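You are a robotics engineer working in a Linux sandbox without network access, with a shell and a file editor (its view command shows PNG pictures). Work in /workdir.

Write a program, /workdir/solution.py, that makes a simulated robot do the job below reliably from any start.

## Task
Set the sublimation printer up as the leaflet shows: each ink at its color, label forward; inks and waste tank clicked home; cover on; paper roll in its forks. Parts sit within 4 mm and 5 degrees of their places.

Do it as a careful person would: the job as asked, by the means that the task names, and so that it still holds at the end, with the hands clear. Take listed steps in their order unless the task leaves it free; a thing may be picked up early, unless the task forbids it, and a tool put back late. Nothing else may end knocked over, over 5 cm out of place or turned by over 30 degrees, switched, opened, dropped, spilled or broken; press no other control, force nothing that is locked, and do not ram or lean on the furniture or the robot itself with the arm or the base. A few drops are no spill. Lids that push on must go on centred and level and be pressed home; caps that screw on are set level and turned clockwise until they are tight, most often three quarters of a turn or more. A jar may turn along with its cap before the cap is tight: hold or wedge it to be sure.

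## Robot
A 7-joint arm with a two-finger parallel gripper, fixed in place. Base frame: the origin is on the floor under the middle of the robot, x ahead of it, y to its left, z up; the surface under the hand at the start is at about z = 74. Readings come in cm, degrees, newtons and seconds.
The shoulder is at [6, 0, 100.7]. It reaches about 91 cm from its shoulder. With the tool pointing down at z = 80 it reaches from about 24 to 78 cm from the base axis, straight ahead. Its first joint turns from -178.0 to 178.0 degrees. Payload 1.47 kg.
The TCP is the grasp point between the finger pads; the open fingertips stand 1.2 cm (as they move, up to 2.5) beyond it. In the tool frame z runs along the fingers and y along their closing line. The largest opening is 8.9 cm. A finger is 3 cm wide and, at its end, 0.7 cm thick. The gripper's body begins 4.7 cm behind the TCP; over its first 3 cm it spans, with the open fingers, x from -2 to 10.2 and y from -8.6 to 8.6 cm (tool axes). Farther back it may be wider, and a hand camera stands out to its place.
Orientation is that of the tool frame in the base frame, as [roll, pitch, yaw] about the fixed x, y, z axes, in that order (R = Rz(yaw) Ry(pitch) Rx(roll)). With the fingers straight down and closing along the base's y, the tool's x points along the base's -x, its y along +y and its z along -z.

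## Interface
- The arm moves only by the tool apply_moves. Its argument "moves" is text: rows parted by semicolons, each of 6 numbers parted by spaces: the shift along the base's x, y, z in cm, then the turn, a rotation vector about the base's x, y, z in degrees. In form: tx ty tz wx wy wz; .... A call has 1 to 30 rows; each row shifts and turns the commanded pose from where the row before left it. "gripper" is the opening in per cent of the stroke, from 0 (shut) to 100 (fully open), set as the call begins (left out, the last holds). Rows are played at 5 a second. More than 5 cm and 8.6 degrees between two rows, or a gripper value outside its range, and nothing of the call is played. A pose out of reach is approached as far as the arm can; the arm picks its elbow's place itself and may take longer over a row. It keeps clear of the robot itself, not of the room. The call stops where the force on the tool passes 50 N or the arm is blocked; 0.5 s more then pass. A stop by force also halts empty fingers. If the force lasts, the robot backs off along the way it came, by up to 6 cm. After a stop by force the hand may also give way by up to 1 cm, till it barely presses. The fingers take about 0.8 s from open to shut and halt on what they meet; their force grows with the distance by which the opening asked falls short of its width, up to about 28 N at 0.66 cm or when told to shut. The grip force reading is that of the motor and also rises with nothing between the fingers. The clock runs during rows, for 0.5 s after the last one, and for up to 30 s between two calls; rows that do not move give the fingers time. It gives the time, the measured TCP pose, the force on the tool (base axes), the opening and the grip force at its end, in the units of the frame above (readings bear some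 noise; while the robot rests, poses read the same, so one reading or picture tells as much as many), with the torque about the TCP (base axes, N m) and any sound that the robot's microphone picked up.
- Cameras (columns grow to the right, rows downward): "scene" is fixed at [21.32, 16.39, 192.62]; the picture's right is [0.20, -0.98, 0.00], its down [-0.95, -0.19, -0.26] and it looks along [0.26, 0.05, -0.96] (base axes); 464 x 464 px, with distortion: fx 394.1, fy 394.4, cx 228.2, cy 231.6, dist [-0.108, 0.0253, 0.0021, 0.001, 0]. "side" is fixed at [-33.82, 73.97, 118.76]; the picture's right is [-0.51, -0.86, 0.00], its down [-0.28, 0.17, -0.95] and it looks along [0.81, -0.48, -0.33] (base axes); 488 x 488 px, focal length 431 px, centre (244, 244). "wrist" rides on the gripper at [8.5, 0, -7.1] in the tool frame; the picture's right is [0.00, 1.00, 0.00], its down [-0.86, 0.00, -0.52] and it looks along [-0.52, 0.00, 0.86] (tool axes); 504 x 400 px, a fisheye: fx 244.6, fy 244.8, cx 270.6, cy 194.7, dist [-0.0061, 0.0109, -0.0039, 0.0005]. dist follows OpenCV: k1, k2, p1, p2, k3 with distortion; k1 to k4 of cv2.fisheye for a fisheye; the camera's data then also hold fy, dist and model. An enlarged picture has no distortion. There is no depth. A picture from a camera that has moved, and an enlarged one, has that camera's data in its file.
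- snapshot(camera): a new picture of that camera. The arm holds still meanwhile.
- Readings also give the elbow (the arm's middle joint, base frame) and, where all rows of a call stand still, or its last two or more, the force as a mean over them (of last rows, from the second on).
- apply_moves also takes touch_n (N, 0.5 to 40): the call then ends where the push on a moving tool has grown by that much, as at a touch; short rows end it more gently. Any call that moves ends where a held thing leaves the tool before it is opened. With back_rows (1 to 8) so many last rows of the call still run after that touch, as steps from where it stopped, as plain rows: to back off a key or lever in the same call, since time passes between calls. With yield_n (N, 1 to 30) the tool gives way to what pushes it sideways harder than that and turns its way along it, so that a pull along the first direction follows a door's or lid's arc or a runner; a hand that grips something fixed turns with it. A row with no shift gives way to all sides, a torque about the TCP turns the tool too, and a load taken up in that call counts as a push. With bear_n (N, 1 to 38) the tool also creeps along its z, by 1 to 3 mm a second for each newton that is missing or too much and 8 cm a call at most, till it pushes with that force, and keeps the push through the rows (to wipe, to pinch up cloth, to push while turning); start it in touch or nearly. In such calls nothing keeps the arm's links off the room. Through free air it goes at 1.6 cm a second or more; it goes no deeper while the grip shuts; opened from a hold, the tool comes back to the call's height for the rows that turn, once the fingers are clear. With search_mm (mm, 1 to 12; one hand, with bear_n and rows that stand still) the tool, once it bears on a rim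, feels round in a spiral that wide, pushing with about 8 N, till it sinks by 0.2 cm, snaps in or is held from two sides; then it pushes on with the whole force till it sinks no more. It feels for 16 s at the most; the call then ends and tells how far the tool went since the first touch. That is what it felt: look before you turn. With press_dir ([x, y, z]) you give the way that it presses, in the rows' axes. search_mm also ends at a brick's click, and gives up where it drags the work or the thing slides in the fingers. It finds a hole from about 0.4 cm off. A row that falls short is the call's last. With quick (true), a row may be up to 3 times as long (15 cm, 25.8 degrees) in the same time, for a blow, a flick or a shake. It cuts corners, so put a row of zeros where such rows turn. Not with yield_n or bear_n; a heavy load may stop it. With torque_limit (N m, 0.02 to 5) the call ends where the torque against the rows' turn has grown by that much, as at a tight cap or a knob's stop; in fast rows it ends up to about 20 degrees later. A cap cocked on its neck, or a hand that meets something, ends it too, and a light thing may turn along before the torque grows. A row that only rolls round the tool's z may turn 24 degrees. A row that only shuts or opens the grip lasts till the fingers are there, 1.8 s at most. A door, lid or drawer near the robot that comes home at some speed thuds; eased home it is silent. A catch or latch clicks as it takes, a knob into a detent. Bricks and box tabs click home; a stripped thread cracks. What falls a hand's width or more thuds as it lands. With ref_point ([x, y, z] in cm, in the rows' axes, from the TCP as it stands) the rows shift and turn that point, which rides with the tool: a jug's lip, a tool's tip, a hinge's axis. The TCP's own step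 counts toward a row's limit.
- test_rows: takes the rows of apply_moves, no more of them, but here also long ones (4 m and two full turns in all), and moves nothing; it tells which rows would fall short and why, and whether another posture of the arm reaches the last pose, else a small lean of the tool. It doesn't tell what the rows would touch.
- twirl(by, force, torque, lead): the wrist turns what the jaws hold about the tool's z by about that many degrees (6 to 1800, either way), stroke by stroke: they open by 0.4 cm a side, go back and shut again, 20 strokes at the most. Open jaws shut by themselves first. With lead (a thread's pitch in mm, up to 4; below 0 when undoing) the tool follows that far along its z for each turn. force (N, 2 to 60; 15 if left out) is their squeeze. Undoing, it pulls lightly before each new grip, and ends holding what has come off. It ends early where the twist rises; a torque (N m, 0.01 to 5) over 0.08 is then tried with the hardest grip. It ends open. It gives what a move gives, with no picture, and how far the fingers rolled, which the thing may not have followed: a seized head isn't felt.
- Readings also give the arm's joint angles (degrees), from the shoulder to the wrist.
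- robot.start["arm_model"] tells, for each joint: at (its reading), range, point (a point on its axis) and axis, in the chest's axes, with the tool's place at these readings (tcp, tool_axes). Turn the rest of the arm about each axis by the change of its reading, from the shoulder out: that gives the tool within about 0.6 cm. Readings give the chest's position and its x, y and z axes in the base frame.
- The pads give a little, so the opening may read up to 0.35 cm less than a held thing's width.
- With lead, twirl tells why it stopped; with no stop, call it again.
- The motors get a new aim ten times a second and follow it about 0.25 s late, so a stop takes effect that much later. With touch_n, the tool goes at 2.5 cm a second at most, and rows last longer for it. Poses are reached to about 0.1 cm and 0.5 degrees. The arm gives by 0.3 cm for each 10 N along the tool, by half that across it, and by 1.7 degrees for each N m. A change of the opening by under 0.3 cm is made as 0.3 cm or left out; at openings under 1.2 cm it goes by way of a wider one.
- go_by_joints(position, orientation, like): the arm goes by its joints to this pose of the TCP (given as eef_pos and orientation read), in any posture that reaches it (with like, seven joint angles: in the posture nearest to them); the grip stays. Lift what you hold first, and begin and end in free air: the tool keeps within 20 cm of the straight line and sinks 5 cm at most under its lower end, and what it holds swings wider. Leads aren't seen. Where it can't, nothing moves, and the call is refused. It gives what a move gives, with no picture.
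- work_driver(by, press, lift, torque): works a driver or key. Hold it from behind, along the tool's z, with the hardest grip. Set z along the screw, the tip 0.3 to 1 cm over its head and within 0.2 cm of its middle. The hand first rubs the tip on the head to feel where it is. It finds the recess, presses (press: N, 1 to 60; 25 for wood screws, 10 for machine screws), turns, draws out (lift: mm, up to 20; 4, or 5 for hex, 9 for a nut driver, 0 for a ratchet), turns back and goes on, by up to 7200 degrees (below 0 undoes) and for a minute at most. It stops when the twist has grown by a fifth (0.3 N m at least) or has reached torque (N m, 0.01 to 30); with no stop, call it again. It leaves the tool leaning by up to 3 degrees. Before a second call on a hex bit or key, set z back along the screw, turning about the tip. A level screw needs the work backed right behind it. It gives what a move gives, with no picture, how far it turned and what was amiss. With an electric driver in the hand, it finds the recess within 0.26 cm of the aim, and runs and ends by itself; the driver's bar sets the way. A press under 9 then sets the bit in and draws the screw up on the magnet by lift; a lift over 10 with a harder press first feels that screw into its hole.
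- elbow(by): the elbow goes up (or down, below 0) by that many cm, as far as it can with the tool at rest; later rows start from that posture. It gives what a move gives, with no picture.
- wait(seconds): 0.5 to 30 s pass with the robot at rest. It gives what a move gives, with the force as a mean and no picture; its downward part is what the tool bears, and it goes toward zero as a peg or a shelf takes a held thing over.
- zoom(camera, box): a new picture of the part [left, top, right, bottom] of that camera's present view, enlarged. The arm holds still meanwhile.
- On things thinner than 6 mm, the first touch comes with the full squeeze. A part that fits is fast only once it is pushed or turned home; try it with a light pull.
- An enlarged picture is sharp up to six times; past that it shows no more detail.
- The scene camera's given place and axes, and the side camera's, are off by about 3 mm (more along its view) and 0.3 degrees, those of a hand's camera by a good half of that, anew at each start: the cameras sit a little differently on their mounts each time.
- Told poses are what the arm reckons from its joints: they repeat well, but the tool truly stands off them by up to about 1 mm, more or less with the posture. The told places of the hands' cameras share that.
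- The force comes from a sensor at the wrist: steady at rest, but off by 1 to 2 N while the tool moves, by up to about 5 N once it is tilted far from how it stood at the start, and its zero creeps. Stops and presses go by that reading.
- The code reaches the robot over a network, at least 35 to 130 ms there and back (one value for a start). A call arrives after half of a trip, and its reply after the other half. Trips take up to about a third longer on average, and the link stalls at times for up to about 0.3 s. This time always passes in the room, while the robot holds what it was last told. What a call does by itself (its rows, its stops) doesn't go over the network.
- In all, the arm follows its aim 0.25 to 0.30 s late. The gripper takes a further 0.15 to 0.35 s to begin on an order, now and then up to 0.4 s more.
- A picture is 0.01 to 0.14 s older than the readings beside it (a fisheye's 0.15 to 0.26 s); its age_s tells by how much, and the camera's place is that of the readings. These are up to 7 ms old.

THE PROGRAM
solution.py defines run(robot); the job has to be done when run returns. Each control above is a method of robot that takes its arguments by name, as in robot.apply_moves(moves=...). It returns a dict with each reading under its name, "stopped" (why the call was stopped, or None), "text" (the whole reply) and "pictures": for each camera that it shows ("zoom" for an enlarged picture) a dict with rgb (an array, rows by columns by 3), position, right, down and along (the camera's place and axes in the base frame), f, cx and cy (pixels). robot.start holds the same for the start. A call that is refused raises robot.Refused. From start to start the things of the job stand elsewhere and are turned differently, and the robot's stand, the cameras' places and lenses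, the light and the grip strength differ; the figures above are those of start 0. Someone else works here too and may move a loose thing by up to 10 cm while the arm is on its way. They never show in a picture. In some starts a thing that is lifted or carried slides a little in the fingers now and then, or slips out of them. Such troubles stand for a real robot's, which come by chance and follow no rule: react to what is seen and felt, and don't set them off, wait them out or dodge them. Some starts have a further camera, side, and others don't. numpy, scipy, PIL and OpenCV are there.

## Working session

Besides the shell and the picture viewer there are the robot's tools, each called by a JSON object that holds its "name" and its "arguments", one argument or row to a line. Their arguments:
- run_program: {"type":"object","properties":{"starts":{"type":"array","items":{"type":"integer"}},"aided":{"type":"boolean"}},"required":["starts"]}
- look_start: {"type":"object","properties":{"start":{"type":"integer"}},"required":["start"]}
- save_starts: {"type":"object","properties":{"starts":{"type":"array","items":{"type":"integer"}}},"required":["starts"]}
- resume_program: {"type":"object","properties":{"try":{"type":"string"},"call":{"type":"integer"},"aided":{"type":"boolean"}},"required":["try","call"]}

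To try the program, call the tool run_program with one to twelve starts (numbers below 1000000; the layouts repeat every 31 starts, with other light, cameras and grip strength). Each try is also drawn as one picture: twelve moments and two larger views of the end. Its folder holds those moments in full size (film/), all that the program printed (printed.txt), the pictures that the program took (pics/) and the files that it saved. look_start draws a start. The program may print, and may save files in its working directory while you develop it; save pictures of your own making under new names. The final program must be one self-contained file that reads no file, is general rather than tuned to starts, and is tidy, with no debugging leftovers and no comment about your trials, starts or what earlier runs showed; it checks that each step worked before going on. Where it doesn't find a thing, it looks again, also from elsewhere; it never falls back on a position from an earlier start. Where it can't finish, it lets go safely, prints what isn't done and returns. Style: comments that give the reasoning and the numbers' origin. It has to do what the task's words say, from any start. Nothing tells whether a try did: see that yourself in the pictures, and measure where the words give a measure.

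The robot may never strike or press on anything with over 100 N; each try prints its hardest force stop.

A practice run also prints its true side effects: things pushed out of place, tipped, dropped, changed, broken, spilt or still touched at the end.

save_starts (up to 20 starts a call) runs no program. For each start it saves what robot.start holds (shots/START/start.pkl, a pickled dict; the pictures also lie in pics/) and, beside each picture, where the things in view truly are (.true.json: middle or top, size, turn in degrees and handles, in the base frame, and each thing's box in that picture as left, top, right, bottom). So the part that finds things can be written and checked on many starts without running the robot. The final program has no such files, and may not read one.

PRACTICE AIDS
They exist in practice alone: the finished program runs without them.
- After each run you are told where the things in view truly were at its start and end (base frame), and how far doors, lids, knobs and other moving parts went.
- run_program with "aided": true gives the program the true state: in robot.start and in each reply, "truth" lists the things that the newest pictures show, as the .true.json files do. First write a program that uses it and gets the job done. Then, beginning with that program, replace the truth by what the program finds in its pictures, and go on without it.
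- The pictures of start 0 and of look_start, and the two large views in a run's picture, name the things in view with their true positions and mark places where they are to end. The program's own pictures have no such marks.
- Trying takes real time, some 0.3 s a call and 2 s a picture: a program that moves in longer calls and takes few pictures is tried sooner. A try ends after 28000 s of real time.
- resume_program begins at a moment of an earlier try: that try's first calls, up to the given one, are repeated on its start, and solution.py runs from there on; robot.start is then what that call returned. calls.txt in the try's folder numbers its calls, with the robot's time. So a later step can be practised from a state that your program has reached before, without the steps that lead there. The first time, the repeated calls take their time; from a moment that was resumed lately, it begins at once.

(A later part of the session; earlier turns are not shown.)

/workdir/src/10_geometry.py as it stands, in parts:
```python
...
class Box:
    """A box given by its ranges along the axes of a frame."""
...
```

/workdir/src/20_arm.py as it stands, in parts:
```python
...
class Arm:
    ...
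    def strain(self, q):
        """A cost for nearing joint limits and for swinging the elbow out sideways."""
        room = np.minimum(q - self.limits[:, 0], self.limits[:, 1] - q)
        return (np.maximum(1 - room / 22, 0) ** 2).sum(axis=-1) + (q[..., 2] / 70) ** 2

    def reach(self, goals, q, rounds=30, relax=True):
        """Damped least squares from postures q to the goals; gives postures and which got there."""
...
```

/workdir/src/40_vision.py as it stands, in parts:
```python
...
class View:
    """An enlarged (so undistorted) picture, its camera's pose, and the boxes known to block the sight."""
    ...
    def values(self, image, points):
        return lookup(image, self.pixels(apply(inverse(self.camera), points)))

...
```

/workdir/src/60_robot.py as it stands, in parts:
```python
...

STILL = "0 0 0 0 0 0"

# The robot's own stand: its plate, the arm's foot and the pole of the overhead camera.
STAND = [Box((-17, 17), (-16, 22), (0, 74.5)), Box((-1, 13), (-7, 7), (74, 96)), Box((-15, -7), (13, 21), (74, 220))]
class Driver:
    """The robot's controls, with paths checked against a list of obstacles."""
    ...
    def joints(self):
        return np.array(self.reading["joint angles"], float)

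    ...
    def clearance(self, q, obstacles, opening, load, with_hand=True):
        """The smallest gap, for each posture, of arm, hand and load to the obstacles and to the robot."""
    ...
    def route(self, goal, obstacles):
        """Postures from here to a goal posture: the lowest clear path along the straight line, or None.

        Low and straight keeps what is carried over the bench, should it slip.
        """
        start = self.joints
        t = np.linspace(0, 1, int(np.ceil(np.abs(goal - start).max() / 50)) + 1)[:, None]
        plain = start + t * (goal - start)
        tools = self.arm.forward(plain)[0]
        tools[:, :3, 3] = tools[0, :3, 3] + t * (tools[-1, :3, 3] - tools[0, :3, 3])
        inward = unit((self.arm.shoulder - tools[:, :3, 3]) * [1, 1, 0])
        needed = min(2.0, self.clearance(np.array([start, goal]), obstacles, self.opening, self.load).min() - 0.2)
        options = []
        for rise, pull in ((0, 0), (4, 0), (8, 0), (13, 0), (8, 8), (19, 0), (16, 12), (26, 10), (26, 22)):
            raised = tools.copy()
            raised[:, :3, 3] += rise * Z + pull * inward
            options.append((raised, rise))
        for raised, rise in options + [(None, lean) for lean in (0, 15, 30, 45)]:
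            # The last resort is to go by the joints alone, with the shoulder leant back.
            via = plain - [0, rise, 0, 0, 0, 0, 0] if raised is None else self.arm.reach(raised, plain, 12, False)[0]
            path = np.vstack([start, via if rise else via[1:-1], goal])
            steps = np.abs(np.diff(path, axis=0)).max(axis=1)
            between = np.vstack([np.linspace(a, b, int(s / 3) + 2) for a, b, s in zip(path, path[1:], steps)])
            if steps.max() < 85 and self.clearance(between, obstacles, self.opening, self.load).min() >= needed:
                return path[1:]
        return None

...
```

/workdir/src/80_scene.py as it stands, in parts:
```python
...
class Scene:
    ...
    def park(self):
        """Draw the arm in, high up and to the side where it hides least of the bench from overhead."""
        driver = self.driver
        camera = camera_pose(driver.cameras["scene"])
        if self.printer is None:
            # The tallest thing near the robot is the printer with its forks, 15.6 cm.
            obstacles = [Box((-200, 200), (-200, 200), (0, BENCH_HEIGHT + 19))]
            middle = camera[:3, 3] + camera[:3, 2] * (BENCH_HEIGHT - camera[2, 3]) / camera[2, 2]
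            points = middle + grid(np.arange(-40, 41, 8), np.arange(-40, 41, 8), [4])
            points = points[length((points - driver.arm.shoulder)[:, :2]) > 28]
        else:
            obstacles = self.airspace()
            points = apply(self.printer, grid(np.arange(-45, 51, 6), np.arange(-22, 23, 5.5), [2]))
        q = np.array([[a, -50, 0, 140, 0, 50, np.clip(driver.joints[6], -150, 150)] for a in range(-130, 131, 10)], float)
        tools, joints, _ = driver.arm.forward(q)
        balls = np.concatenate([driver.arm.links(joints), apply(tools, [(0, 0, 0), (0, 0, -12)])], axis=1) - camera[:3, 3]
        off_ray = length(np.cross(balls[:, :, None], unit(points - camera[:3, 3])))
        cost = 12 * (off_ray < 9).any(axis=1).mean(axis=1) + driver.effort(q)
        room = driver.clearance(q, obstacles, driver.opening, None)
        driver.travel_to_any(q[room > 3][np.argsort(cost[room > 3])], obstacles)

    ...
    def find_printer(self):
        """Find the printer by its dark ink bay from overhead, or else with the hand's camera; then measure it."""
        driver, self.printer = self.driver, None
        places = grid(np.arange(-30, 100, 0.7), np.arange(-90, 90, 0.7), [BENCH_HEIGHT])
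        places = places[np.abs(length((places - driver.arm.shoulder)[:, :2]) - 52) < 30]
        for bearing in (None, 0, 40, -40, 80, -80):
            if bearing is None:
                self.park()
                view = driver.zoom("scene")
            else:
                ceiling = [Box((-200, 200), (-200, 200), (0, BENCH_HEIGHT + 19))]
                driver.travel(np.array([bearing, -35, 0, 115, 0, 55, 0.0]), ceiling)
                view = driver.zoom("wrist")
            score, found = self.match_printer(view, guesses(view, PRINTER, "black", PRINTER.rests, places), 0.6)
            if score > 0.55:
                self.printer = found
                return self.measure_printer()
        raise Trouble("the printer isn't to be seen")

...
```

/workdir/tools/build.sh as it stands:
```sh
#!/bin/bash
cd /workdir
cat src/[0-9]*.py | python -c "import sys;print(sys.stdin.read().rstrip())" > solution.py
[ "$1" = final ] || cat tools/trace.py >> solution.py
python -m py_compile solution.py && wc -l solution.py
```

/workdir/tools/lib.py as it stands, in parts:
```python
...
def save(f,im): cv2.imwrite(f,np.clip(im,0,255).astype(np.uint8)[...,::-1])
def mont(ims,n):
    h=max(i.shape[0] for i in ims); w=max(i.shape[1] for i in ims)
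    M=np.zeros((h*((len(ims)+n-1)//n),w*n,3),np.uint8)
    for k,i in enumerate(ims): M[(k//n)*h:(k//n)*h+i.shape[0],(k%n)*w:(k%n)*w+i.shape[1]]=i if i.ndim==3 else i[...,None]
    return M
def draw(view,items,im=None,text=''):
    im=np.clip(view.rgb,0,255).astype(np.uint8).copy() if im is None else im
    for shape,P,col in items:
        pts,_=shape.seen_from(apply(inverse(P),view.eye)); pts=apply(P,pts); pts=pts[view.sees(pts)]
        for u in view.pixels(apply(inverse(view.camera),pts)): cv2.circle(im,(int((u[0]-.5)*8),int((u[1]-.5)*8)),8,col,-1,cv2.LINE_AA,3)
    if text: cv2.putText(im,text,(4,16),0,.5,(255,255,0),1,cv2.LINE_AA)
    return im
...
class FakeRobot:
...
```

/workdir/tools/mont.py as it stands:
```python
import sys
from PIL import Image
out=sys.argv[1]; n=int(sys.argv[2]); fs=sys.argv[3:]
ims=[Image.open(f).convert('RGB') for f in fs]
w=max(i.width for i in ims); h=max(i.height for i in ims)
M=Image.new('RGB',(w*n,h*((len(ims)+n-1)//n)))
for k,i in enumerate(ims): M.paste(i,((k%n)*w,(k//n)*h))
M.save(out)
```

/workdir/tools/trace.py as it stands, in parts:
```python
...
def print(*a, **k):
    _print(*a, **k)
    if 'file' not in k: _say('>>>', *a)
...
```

```bash
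cd /workdir; cat > /tmp/t5.py <<'EOF'
exec(open('/workdir/tools/lib.py').read())
np.set_printoptions(linewidth=200,suppress=True)
d=Driver(FakeRobot(1))
for q2,q4,q6 in ((-50,140,50),(-25,115,90),(-24,105,100)):
    q=np.array([[a,q2,0,q4,0,q6,0] for a in range(-170,171,10)],float)
    print(d.clearance(q,[],8.9,None).round())
for s in range(31):
    st=FakeRobot(s).start; print(s,np.round(st['joint angles']),np.round(Driver(FakeRobot(s)).clearance(np.array([st['joint angles']]),[],8.9,None),1),st['pictures']['scene']['position'])
EOF
python /tmp/t5.py; python tools/mont.py /tmp/a.png 3 runs/010_start9/film/*1.png runs/010_start9/pics/000_s*.png runs/010_start4/pics/*zoom.png runs/010_start7/pics/*zoom.png; ls runs/010_start9/film
```

```text
[ 8. 10. 11. 12. 11. 11. 10.  8.  5.  2. -2. -5. -7. -7. -5. -1.  2.  5.  8. 10. 11. 11. 12. 11. 10.  8.  5.  3.  0. -4. -7. -7. -4.  0.  3.]
[ 8. 10. 11. 11. 11. 10.  9.  7.  6.  5.  4.  3.  3.  3.  3.  4.  5.  6.  7.  9. 10. 11. 11. 11. 10.  8.  6.  2. -2. -5. -8. -8. -5. -2.  2.]
[ 8. 10. 11. 11. 11. 10.  9.  7.  6.  5.  4.  4.  3.  3.  4.  4.  5.  6.  7.  9. 10. 11. 11. 11. 10.  8.  6.  2. -2. -6. -9. -9. -6. -2.  2.]
0 [  71.  -32.  -38.  122.  -19.   84. -141.] [16.] [ 21.32  16.39 192.62]
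1 [-59. -11.  40. 105.   7.  84. 159.] [21.6] [ 13.07  11.28 179.83]
2 [-70. -22.  -0. 112.  -0.  90. 110.] [5.1] [ 29.54 -34.26 188.66]
3 [-89. -10.   0. 100.   0.  89.  92.] [10.6] [ 18.19 -33.77 190.03]
4 [-79. -48.  47. 126.  32.  91. 137.] [5.] [ 35.4   -6.88 186.38]
5 [  80.  -49.  -51.  128.  -36.   89. -138.] [19.] [ 46.67  20.02 181.13]
6 [  57.  -20.  -20.  114.   -7.   85. -141.] [13.] [  3.17  29.98 186.69]
7 [  72.  -26.    1.  129.    0.   77. -107.] [9.1] [ 48.5   -8.1  187.08]
8 [  42.   -3.    0.   96.   -0.   87. -138.] [10.9] [ 12.57  18.2  216.48]
9 [-54. -30.  -1. 120.  -1.  89. 124.] [0.6] [ 28.33   3.21 184.17]
10 [  85.  -40.  -51.  114.  -30.   93. -140.] [20.9] [ 25.56 -16.94 218.06]
11 [  61.  -17.   -0.  119.   -0.   78. -120.] [10.8] [ 43.03  16.01 183.3 ]
12 [  77.   -1.    1.   93.    0.   88. -102.] [8.3] [ 30.78  11.18 189.09]
13 [ 84. -19.   0. 117.   0.  82. -96.] [7.3] [ 37.77  -2.34 194.79]
14 [  86.  -37.  -62.  111.  -32.   89. -149.] [21.3] [ 47.68  -9.99 189.72]
15 [ 87.  -3.   1.  95.   0.  88. -92.] [6.5] [ 30.18  26.54 190.26]
16 [  69.  -36.  -35.  122.  -20.   89. -140.] [16.3] [ 15.21  22.   181.6 ]
17 [  83.  -41.  -48.  113.  -30.   97. -140.] [20.] [  9.33  -5.92 180.22]
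18 [  74.  -35.  -35.  120.  -19.   90. -137.] [16.5] [ 32.33  11.47 184.21]
19 [  73.  -25.  -37.  121.  -15.   80. -139.] [15.] [ 13.03 -37.54 218.55]
20 [  75.  -46.  -43.  117.  -30.   99. -142.] [19.2] [ 15.38  16.55 182.55]
21 [  54.  -14.  -19.  114.   -5.   80. -144.] [12.5] [ 12.24   5.6  180.7 ]
22 [-93. -49.  42. 113.  32. 105. 127.] [8.6] [ 31.94 -16.9  187.37]
23 [  38.    1.    2.  101.   -0.   78. -139.] [11.8] [ 32.53  13.19 221.3 ]
24 [  70.  -18.    0.  121.    0.   76. -110.] [9.9] [ 54.1    2.56 184.84]
25 [  68.  -17.  -34.  117.  -10.   77. -142.] [13.7] [ 20.21   0.21 224.47]
26 [  42.  -10.    0.  109.    0.   81. -138.] [10.4] [ 27.97 -23.31 186.33]
27 [  85.  -37.  -47.  120.  -26.   88. -134.] [18.1] [ 34.92  15.96 188.04]
28 [  50.  -10.  -20.  115.   -4.   74. -149.] [12.2] [ 36.45 -13.73 185.01]
29 [-51. -11.   0. 107.   0.  85. 129.] [21.9] [ 11.7  -38.31 185.39]
30 [  81.  -31.  -49.  120.  -23.   82. -140.] [16.8] [ 27.99  19.6  183.66]
00_0s.png
01_0s.png
02_0s.png
03_0s.png
04_0s.png
05_0s.png
06_1s.png
07_1s.png
08_1s.png
09_1s.png
10_1s.png
11_1s.pngTraceback (most recent call last):
  File "/workdir/tools/mont.py", line 4, in <module>
    ims=[Image.open(f).convert('RGB') for f in fs]
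         ~~~~~~~~~~^^^
    fp = builtins.open(filename, "rb")
FileNotFoundError: [Errno 2] No such file or directory: 'runs/010_start9/film/*1.png'
```

View /tmp/a.png

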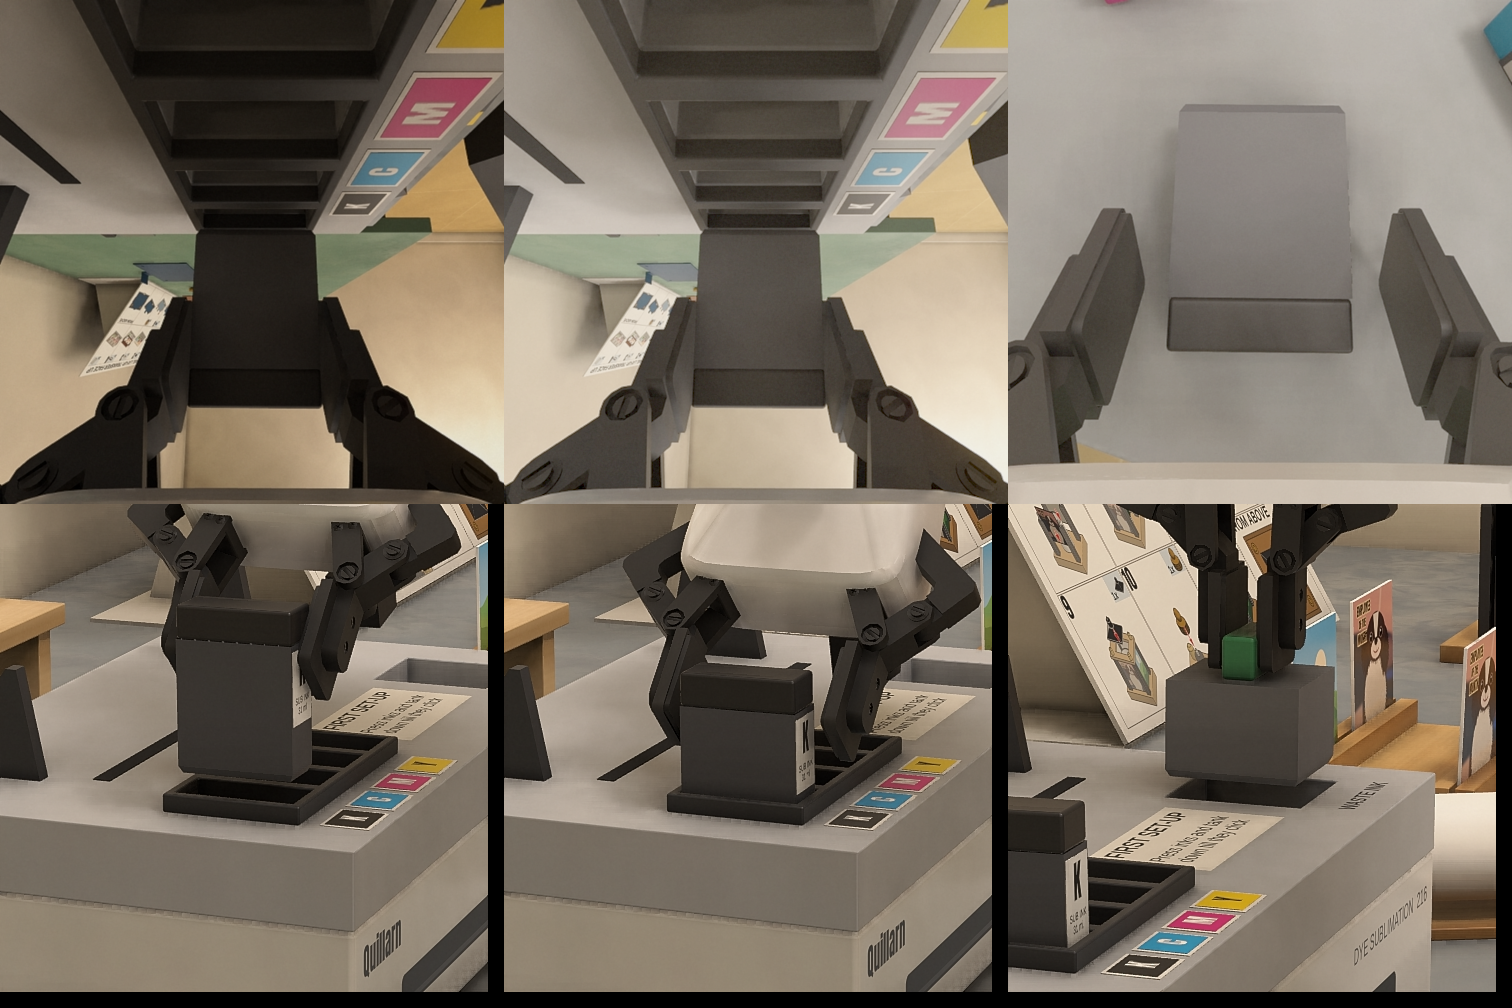

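```bash
cd /workdir; cat > tools/sub.py <<'EOF'
def sub(f,a,b):
    f=f if f.startswith('tools') else __import__('glob').glob(f'/workdir/src/{f}*.py')[0]
    s=open(f).read(); assert s.count(a)==1,(f,a,s.count(a)); open(f,'w').write(s.replace(a,b))
EOF
python - <<'EOF'
exec(open('tools/sub.py').read())
sub('80','''q = np.array([[a, -50, 0, 140, 0, 50, np.clip(driver.joints[6], -150, 150)] for a in range(-130, 131, 10)], float)''',
'''q = np.array([[a, *DRAWN_IN, np.clip(driver.joints[6], -150, 150)] for a in range(-130, 111, 10)], float)''')
sub('80','''np.array([bearing, -35, 0, 115, 0, 55, 0.0])''','''np.array([bearing, *DRAWN_IN[:4], 45, 0.0])''')
sub('60','''STILL = "0 0 0 0 0 0"
''','''STILL = "0 0 0 0 0 0"
DRAWN_IN = (-24, 0, 105, 0, 100)  # joints 2 to 6: the hand hangs 33 cm from the shoulder, 44 over the bench
''')
sub('60','''        options = []
        for rise, pull in ((0, 0), (4, 0), (8, 0), (13, 0), (8, 8), (19, 0), (16, 12), (26, 10), (26, 22)):
            raised = tools.copy()
            raised[:, :3, 3] += rise * Z + pull * inward
            options.append((raised, rise))
        for raised, rise in options + [(None, lean) for lean in (0, 15, 30, 45)]:
            # The last resort is to go by the joints alone, with the shoulder leant back.
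            via = plain - [0, rise, 0, 0, 0, 0, 0] if raised is None else self.arm.reach(raised, plain, 12, False)[0]
            path = np.vstack([start, via if rise else via[1:-1], goal])
''','''
        def detours():
            for rise, pull in ((0, 0), (4, 0), (8, 0), (13, 0), (8, 8), (19, 0), (16, 12), (26, 10), (26, 22)):
                raised = tools.copy()
                raised[:, :3, 3] += rise * Z + pull * inward
                via = self.arm.reach(raised, plain, 12, False)[0]
                yield via if rise else via[1:-1]
            for share in (0, 0.3, 0.6, 1):  # the last resort is to go by the joints alone, with the arm drawn in
                via = plain.copy()
                via[:, 1:4] += share * (DRAWN_IN[:3] - via[:, 1:4])
                yield via if share else via[1:-1]

        for via in detours():
            path = np.vstack([start, via, goal])
''')
sub('20','''        """A cost for nearing joint limits and for swinging the elbow out sideways."""''','''        """A cost for nearing joint limits, swinging the elbow out sideways, and folding the hand in."""''')
sub('20','''        return (np.maximum(1 - room / 22, 0) ** 2).sum(axis=-1) + (q[..., 2] / 70) ** 2''','''        return ((np.maximum(1 - room / 22, 0) ** 2).sum(axis=-1) + (q[..., 2] / 70) ** 2
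                + (np.maximum(q[..., 3] - 130, 0) / 25) ** 2)''')
EOF
cat > tools/show.py <<'EOF'
"""show.py run [view numbers...] -> /tmp/a.png"""
exec(open('/workdir/tools/lib.py').read())
def mkbox(h,f): return Box(*[(-a,a) for a in h],f)
def load_view(r):
    return View(dict(f=r['f'],cx=r['cx'],cy=r['cy'],rgb=cv2.imdecode(r['jpg'],1)),r['camera'],[mkbox(*b) for b in r['blinds']])
def views_of(run): return pickle.load(open(glob.glob(f'/workdir/runs/{run}*/views.pkl')[0] if not os.path.exists(f'/workdir/runs/{run}/views.pkl') else f'/workdir/runs/{run}/views.pkl','rb'))
if __name__=='__main__' and len(sys.argv)>1 and 'show' in sys.argv[0]:
    V=views_of(sys.argv[1]); ns=[]
    for a in sys.argv[2:]: ns+=list(range(int(a.split('-')[0]),min(len(V),int(a.split('-')[-1])+1)))
    ns=ns or range(len(V)); ims=[]
    size=504 if len(ns)<=6 else 400 if len(ns)<=16 else 260 if len(ns)<=42 else 200
    for n in ns:
        r=V[n]; v=load_view(r); best={}
        for k,name,sc,P in r['marks']:
            if sc>best.get(name,(0.25,))[0]: best[name]=(sc,k,P)
        im=(255*(cv2.imdecode(r['jpg'],1)/255.)**0.75).astype(np.uint8)
        im=draw(v,[(globals()[k].shape,P,(0,255,0) if sc>.45 else (255,0,0)) for sc,k,P in best.values()],im)
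        im=cv2.resize(im,(size,size),interpolation=cv2.INTER_AREA)
        cv2.putText(im,f"{n} "+' '.join(f"{a[:3]}{b[0]:.2f}" for a,b in best.items()),(2,13),0,.42,(255,255,0),1,cv2.LINE_AA); ims.append(im)
    save('/tmp/a.png',mont(ims,min(len(ims),1850//size)))
EOF
tools/build.sh
```

```text
1702 solution.py
```

{"name": "run_program", "arguments": {
  "starts": [1]
}}

```text
start 1: the program ran to its end; ended at 376 s after 291 calls; force stops 0; side effects: none; picture: runs/012_start1/film.png
truly, at the start (base frame, cm): ink bay cover middle [40.6, 50.4, 76.9], turned 137.0 degrees; transfer paper roll middle [72.8, -7.6, 77.7], turned 72.0 degrees; waste ink tank middle [54.0, -3.3, 76.9], turned -88.0 degrees; black ink cartridge middle [23.1, 41.7, 75.1], turned -28.0 degrees; cyan ink cartridge middle [21.9, 29.0, 75.1], turned 173.0 degrees; magenta ink cartridge middle [35.9, 39.9, 75.1], turned -13.0 degrees; yellow ink cartridge middle [30.6, 19.6, 75.1], turned -37.0 degrees; roll cradle middle [72.8, -7.6, 75.1], turned -18.0 degrees; sublimation printer middle [54.7, 20.7, 81.8], turned -45.0 degrees
truly, at the end (base frame, cm): ink bay cover middle [40.6, 50.4, 76.9], turned 137.0 degrees; transfer paper roll middle [72.8, -7.6, 77.7], turned 72.0 degrees; waste ink tank middle [54.0, -3.3, 76.9], turned -88.0 degrees; black ink cartridge middle [41.6, 26.4, 86.7], turned -49.0 degrees; cyan ink cartridge middle [21.9, 29.0, 75.1], turned 173.0 degrees; magenta ink cartridge middle [35.9, 39.9, 75.1], turned -13.0 degrees; yellow ink cartridge middle [30.6, 19.6, 75.1], turned -37.0 degrees
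black ink: the hand met something on its way down
black ink: it isn't where it was
black ink: it isn't where it was
black ink: it isn't where it was
black ink: it isn't where it was
black ink: it isn't where it was
black ink: it isn't where it was
black ink: it isn't where it was
black ink: it isn't where it was
black ink: it isn't where it was
black ink: it isn't where it was
black ink: it isn't where it was
black ink: it isn't where it was
Not done: black ink, cyan ink, magenta ink, yellow ink, cover, waste tank, paper roll
```

```bash
cd /workdir; head -90 runs/012_start1/log.txt | cut -c1-170; tail -1 runs/012_start1/log.txt; python tools/show.py 012_start1 0-34
```

```text
[2]   printer v0 0.86 [ 54.41  21.09  73.93  -0.02   0.02 -44.87]
[15]   printer v1 0.87 [ 0.27 -0.06 -0.05  0.01 -0.01 -0.06]
[18]     joints off [ 37.07   3.19   3.9  111.42 -18.74  81.2  137.24] [ 49.8   3.4  -9.  111.3 -18.2  81.3 136.6]
[20]   printer v2 0.94 [-0.02  0.23 -0.02  0.03  0.03  0.  ]
[25]   printer v3 0.93 [-0.12 -0.16  0.03 -0.03  0.02  0.03]
[25] printer [ 54.61  20.8   73.99   0.01   0.06 -45.04] mount [ 0.17 -0.03 -0.19  0.1   0.07  0.15] ['black ink', 'cyan ink', 'magenta ink', 'yellow ink']
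[25] SURVEY
[28]   printer v4 0.92 [-0.18 -0.01 -0.02 -0.01  0.   -0.  ]
[28]   match waste tank v7 level 0.71 [ 16.28 -17.24  -0.    -0.03  -0.03 137.15]
[28]   match waste tank v9 level 0.71 [ 16.28 -17.25  -0.    -0.03   0.01 137.18]
[28]   match paper roll v5 level 0.30 [-32.81 -21.41   2.8   -0.02   0.07 178.93]
[28]   match paper roll v6 level 0.32 [-41.52   1.19   3.7   -0.06  -0.02  90.18]
[28]   match paper roll v9 level 0.89 [ 32.95  -6.81   2.82  -0.05   0.02 116.81]
[28]   match paper roll v10 level 0.89 [ 32.51  -7.11   3.7   -0.06   0.05 116.84]
[28]   match cradle v5 level 0.26 [-39.73 -25.88  -0.    -0.04   0.05 157.44]
[28]   match cradle v6 level 0.33 [-47.75   1.61  -0.    -0.05  -0.01  90.93]
[28]   match cradle v7 level 0.40 [ -11.79  -26.41   -0.     -0.01    0.06 -179.89]
[28]   match cradle v9 level 0.51 [52.74  4.01  0.   -0.06  0.02 99.8 ]
[28]   match cyan ink v5 level 0.73 [-31.7  -19.42   1.09   0.79   0.62   0.  ]
[28]   match cyan ink v6 level 0.65 [-31.69 -19.48   1.09   0.78   0.62   0.  ]
[28]   match magenta ink v5 level 0.62 [-23.82   2.38   1.11  -0.83  -0.56  -0.  ]
[28]   match magenta ink v6 level 0.63 [-23.87   2.51   1.11  -0.83  -0.56  -0.  ]
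[28]   match yellow ink v5 level 0.78 [-12.67 -17.17   1.1   -0.99  -0.15  -0.  ]
[28]   match yellow ink v7 level 0.83 [-12.73 -17.17   1.1   -0.99  -0.15  -0.  ]
[28]   match cover v6 level 0.90 [ -30.89   10.94   -0.02   -0.13    0.09 -177.55]
[28]   match cover v9 level 0.26 [ 31.56 -16.56   0.    -0.04  -0.   130.25]
[28]   match cover v10 level 0.28 [ 18.09  22.82  -0.    -0.02   0.06 165.84]
[28]   match black ink v5 level 0.78 [-33.74  -6.44   1.1   -0.95  -0.3   -0.  ]
[28]   match black ink v6 level 0.82 [-33.76  -6.45   1.1   -0.95  -0.3   -0.  ]
[28]   match black ink v8 level 0.30 [24.68 28.92  1.1  -0.68 -0.73 -0.  ]
[28]   match black ink v10 level 0.40 [21.2  30.72  1.1  -0.11 -0.99 -0.  ]
[28]   survey black ink [-33.76  -6.45   1.1   -0.95  -0.3   -0.  ]
[28]   survey cyan ink [-31.7  -19.42   1.09   0.79   0.62   0.  ]
[28]   survey magenta ink [-23.87   2.51   1.11  -0.83  -0.56  -0.  ]
[28]   survey yellow ink [-12.73 -17.17   1.1   -0.99  -0.15  -0.  ]
[28]   survey cover [ -30.89   10.94   -0.02   -0.13    0.09 -177.55]
[28]   survey waste tank [ 16.28 -17.25  -0.    -0.03   0.01 137.18]
[28]   survey paper roll [ 32.51  -7.11   3.7   -0.06   0.05 116.84]
[28]   survey cradle [52.74  4.01  0.   -0.06  0.02 99.8 ]
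[28] ADVANCE black ink
[50]   match black ink v11 loose 0.76 [-33.76  -6.5    1.03  -0.95  -0.3   -0.01]
[50]   match black ink v11 level 0.77 [-33.74  -6.45   1.06  -0.95  -0.3   -0.01]
[50]   label True x up
[50] TAKE black ink
[50] PLAN black ink 8 cost 3.0 w 5.0 lean 30/60 drop 1.9 home [ 81.  15.   2. 122. -34.  59. -48.] [   5.   21.    6.  108.   44.   92. -139.]
[64]   match black ink v12 loose 0.88 [-33.74  -6.46   1.08  -0.96  -0.3   -0.01]
[64]   match black ink v12 level 0.88 [-33.75  -6.47   1.06  -0.96  -0.3   -0.01]
[70]     apply_moves z 78.66 F [-1.  -0.3  1.8] w 6.59  stopped in row 2: the force on the tool 
[70] >>> black ink: the hand met something on its way down
[70] RECOVER 
[72] SURVEY
[77]   printer v13 0.92 [-0.18 -0.01 -0.02 -0.01  0.   -0.  ]
[77]   match waste tank v16 loose 0.77 [ 16.3  -17.22  -0.1    0.16  -0.3  136.87]
[77]   match waste tank v16 level 0.75 [ 16.27 -17.23  -0.    -0.02  -0.03 136.8 ]
[77]   match paper roll v18 loose 0.89 [ 32.8   -6.89   3.1    0.32   0.18 116.73]
[77]   match cradle v18 loose 0.48 [ 52.92   4.17   0.05  -1.44   1.18 100.78]
[77]   match cradle v18 level 0.50 [53.4   4.54  0.   -0.06  0.02 97.55]
[77]   match cyan ink v14 loose 0.78 [-31.71 -19.38   0.86   0.78   0.62  -0.04]
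[77]   match cyan ink v14 level 0.75 [-31.7  -19.4    1.09   0.79   0.62  -0.  ]
[77]   match magenta ink v14 loose 0.79 [-23.8    2.24   0.79  -0.86  -0.51  -0.06]
[77]   match magenta ink v14 level 0.78 [-23.83   2.09   1.1   -0.85  -0.52  -0.  ]
[77]   match yellow ink v16 loose 0.86 [-12.69 -17.12   0.74  -0.99  -0.14  -0.04]
[77]   match yellow ink v16 level 0.84 [-12.74 -17.18   1.1   -0.99  -0.15  -0.  ]
[77]   match cover v15 loose 0.90 [ -30.95   11.11   -0.37   -0.47   -0.25 -177.3 ]
[77]   match cover v15 level 0.90 [ -30.89   10.95   -0.03   -0.24    0.11 -177.48]
[77]   NOT confirmed black ink
[77]   match black ink v14 level 0.63 [-37.08 -10.98   1.11  -0.94  -0.33  -0.  ]
[77]   match black ink v15 level 0.41 [-22.82  30.79   1.1    0.09  -1.    -0.  ]
[77]   match black ink v17 level 0.37 [25.74 28.46  1.11 -0.65 -0.76 -0.  ]
[77]   survey black ink [-37.08 -10.98   1.11  -0.94  -0.33  -0.  ]
[77]   survey cyan ink [-31.7  -19.42   1.09   0.79   0.62   0.  ]
[77]   survey magenta ink [-23.87   2.51   1.11  -0.83  -0.56  -0.  ]
[77]   survey yellow ink [-12.73 -17.17   1.1   -0.99  -0.15  -0.  ]
[77]   survey cover [ -30.89   10.94   -0.02   -0.13    0.09 -177.55]
[77]   survey waste tank [ 16.28 -17.25  -0.    -0.03   0.01 137.18]
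[77]   survey paper roll [ 32.51  -7.11   3.7   -0.06   0.05 116.84]
[77]   survey cradle [52.74  4.01  0.   -0.06  0.02 99.8 ]
[77] ADVANCE black ink
[90]   match black ink v20 loose 0.77 [-37.01 -11.49   1.    -0.96  -0.27  -0.01]
[90]   match black ink v20 level 0.80 [-36.99 -11.42   1.04  -0.96  -0.27  -0.01]
[90]   label True x up
[90] TAKE black ink
[90] PLAN black ink 6 cost 3.0 w 5.0 lean 30/60 drop 1.9 home [ 88.  13.   1. 124. -30.  63. -42.] [   5.   21.    6.  108.   44.   92. -139.]
[99]   match black ink v21 loose 0.90 [-37.   -11.47   1.    -0.96  -0.26  -0.01]
[99]   match black ink v21 level 0.91 [-37.   -11.46   1.01  -0.96  -0.27  -0.01]
[112] SET_DOWN 
[113]   in hand v22 [-0.07  0.02  0.1   0.06  0.32  0.05] w 4.99
[120]   in hand v23 [ 0.49 -0.01  1.58  0.04 26.42 -0.04] w 4.99
[127]     apply_moves z 91.31 F [ 1.5 -1.  -0.1] w 4.99  stopped in row 13: the force on the tool
[130] ADVANCE black ink
[376] cpu 113
```

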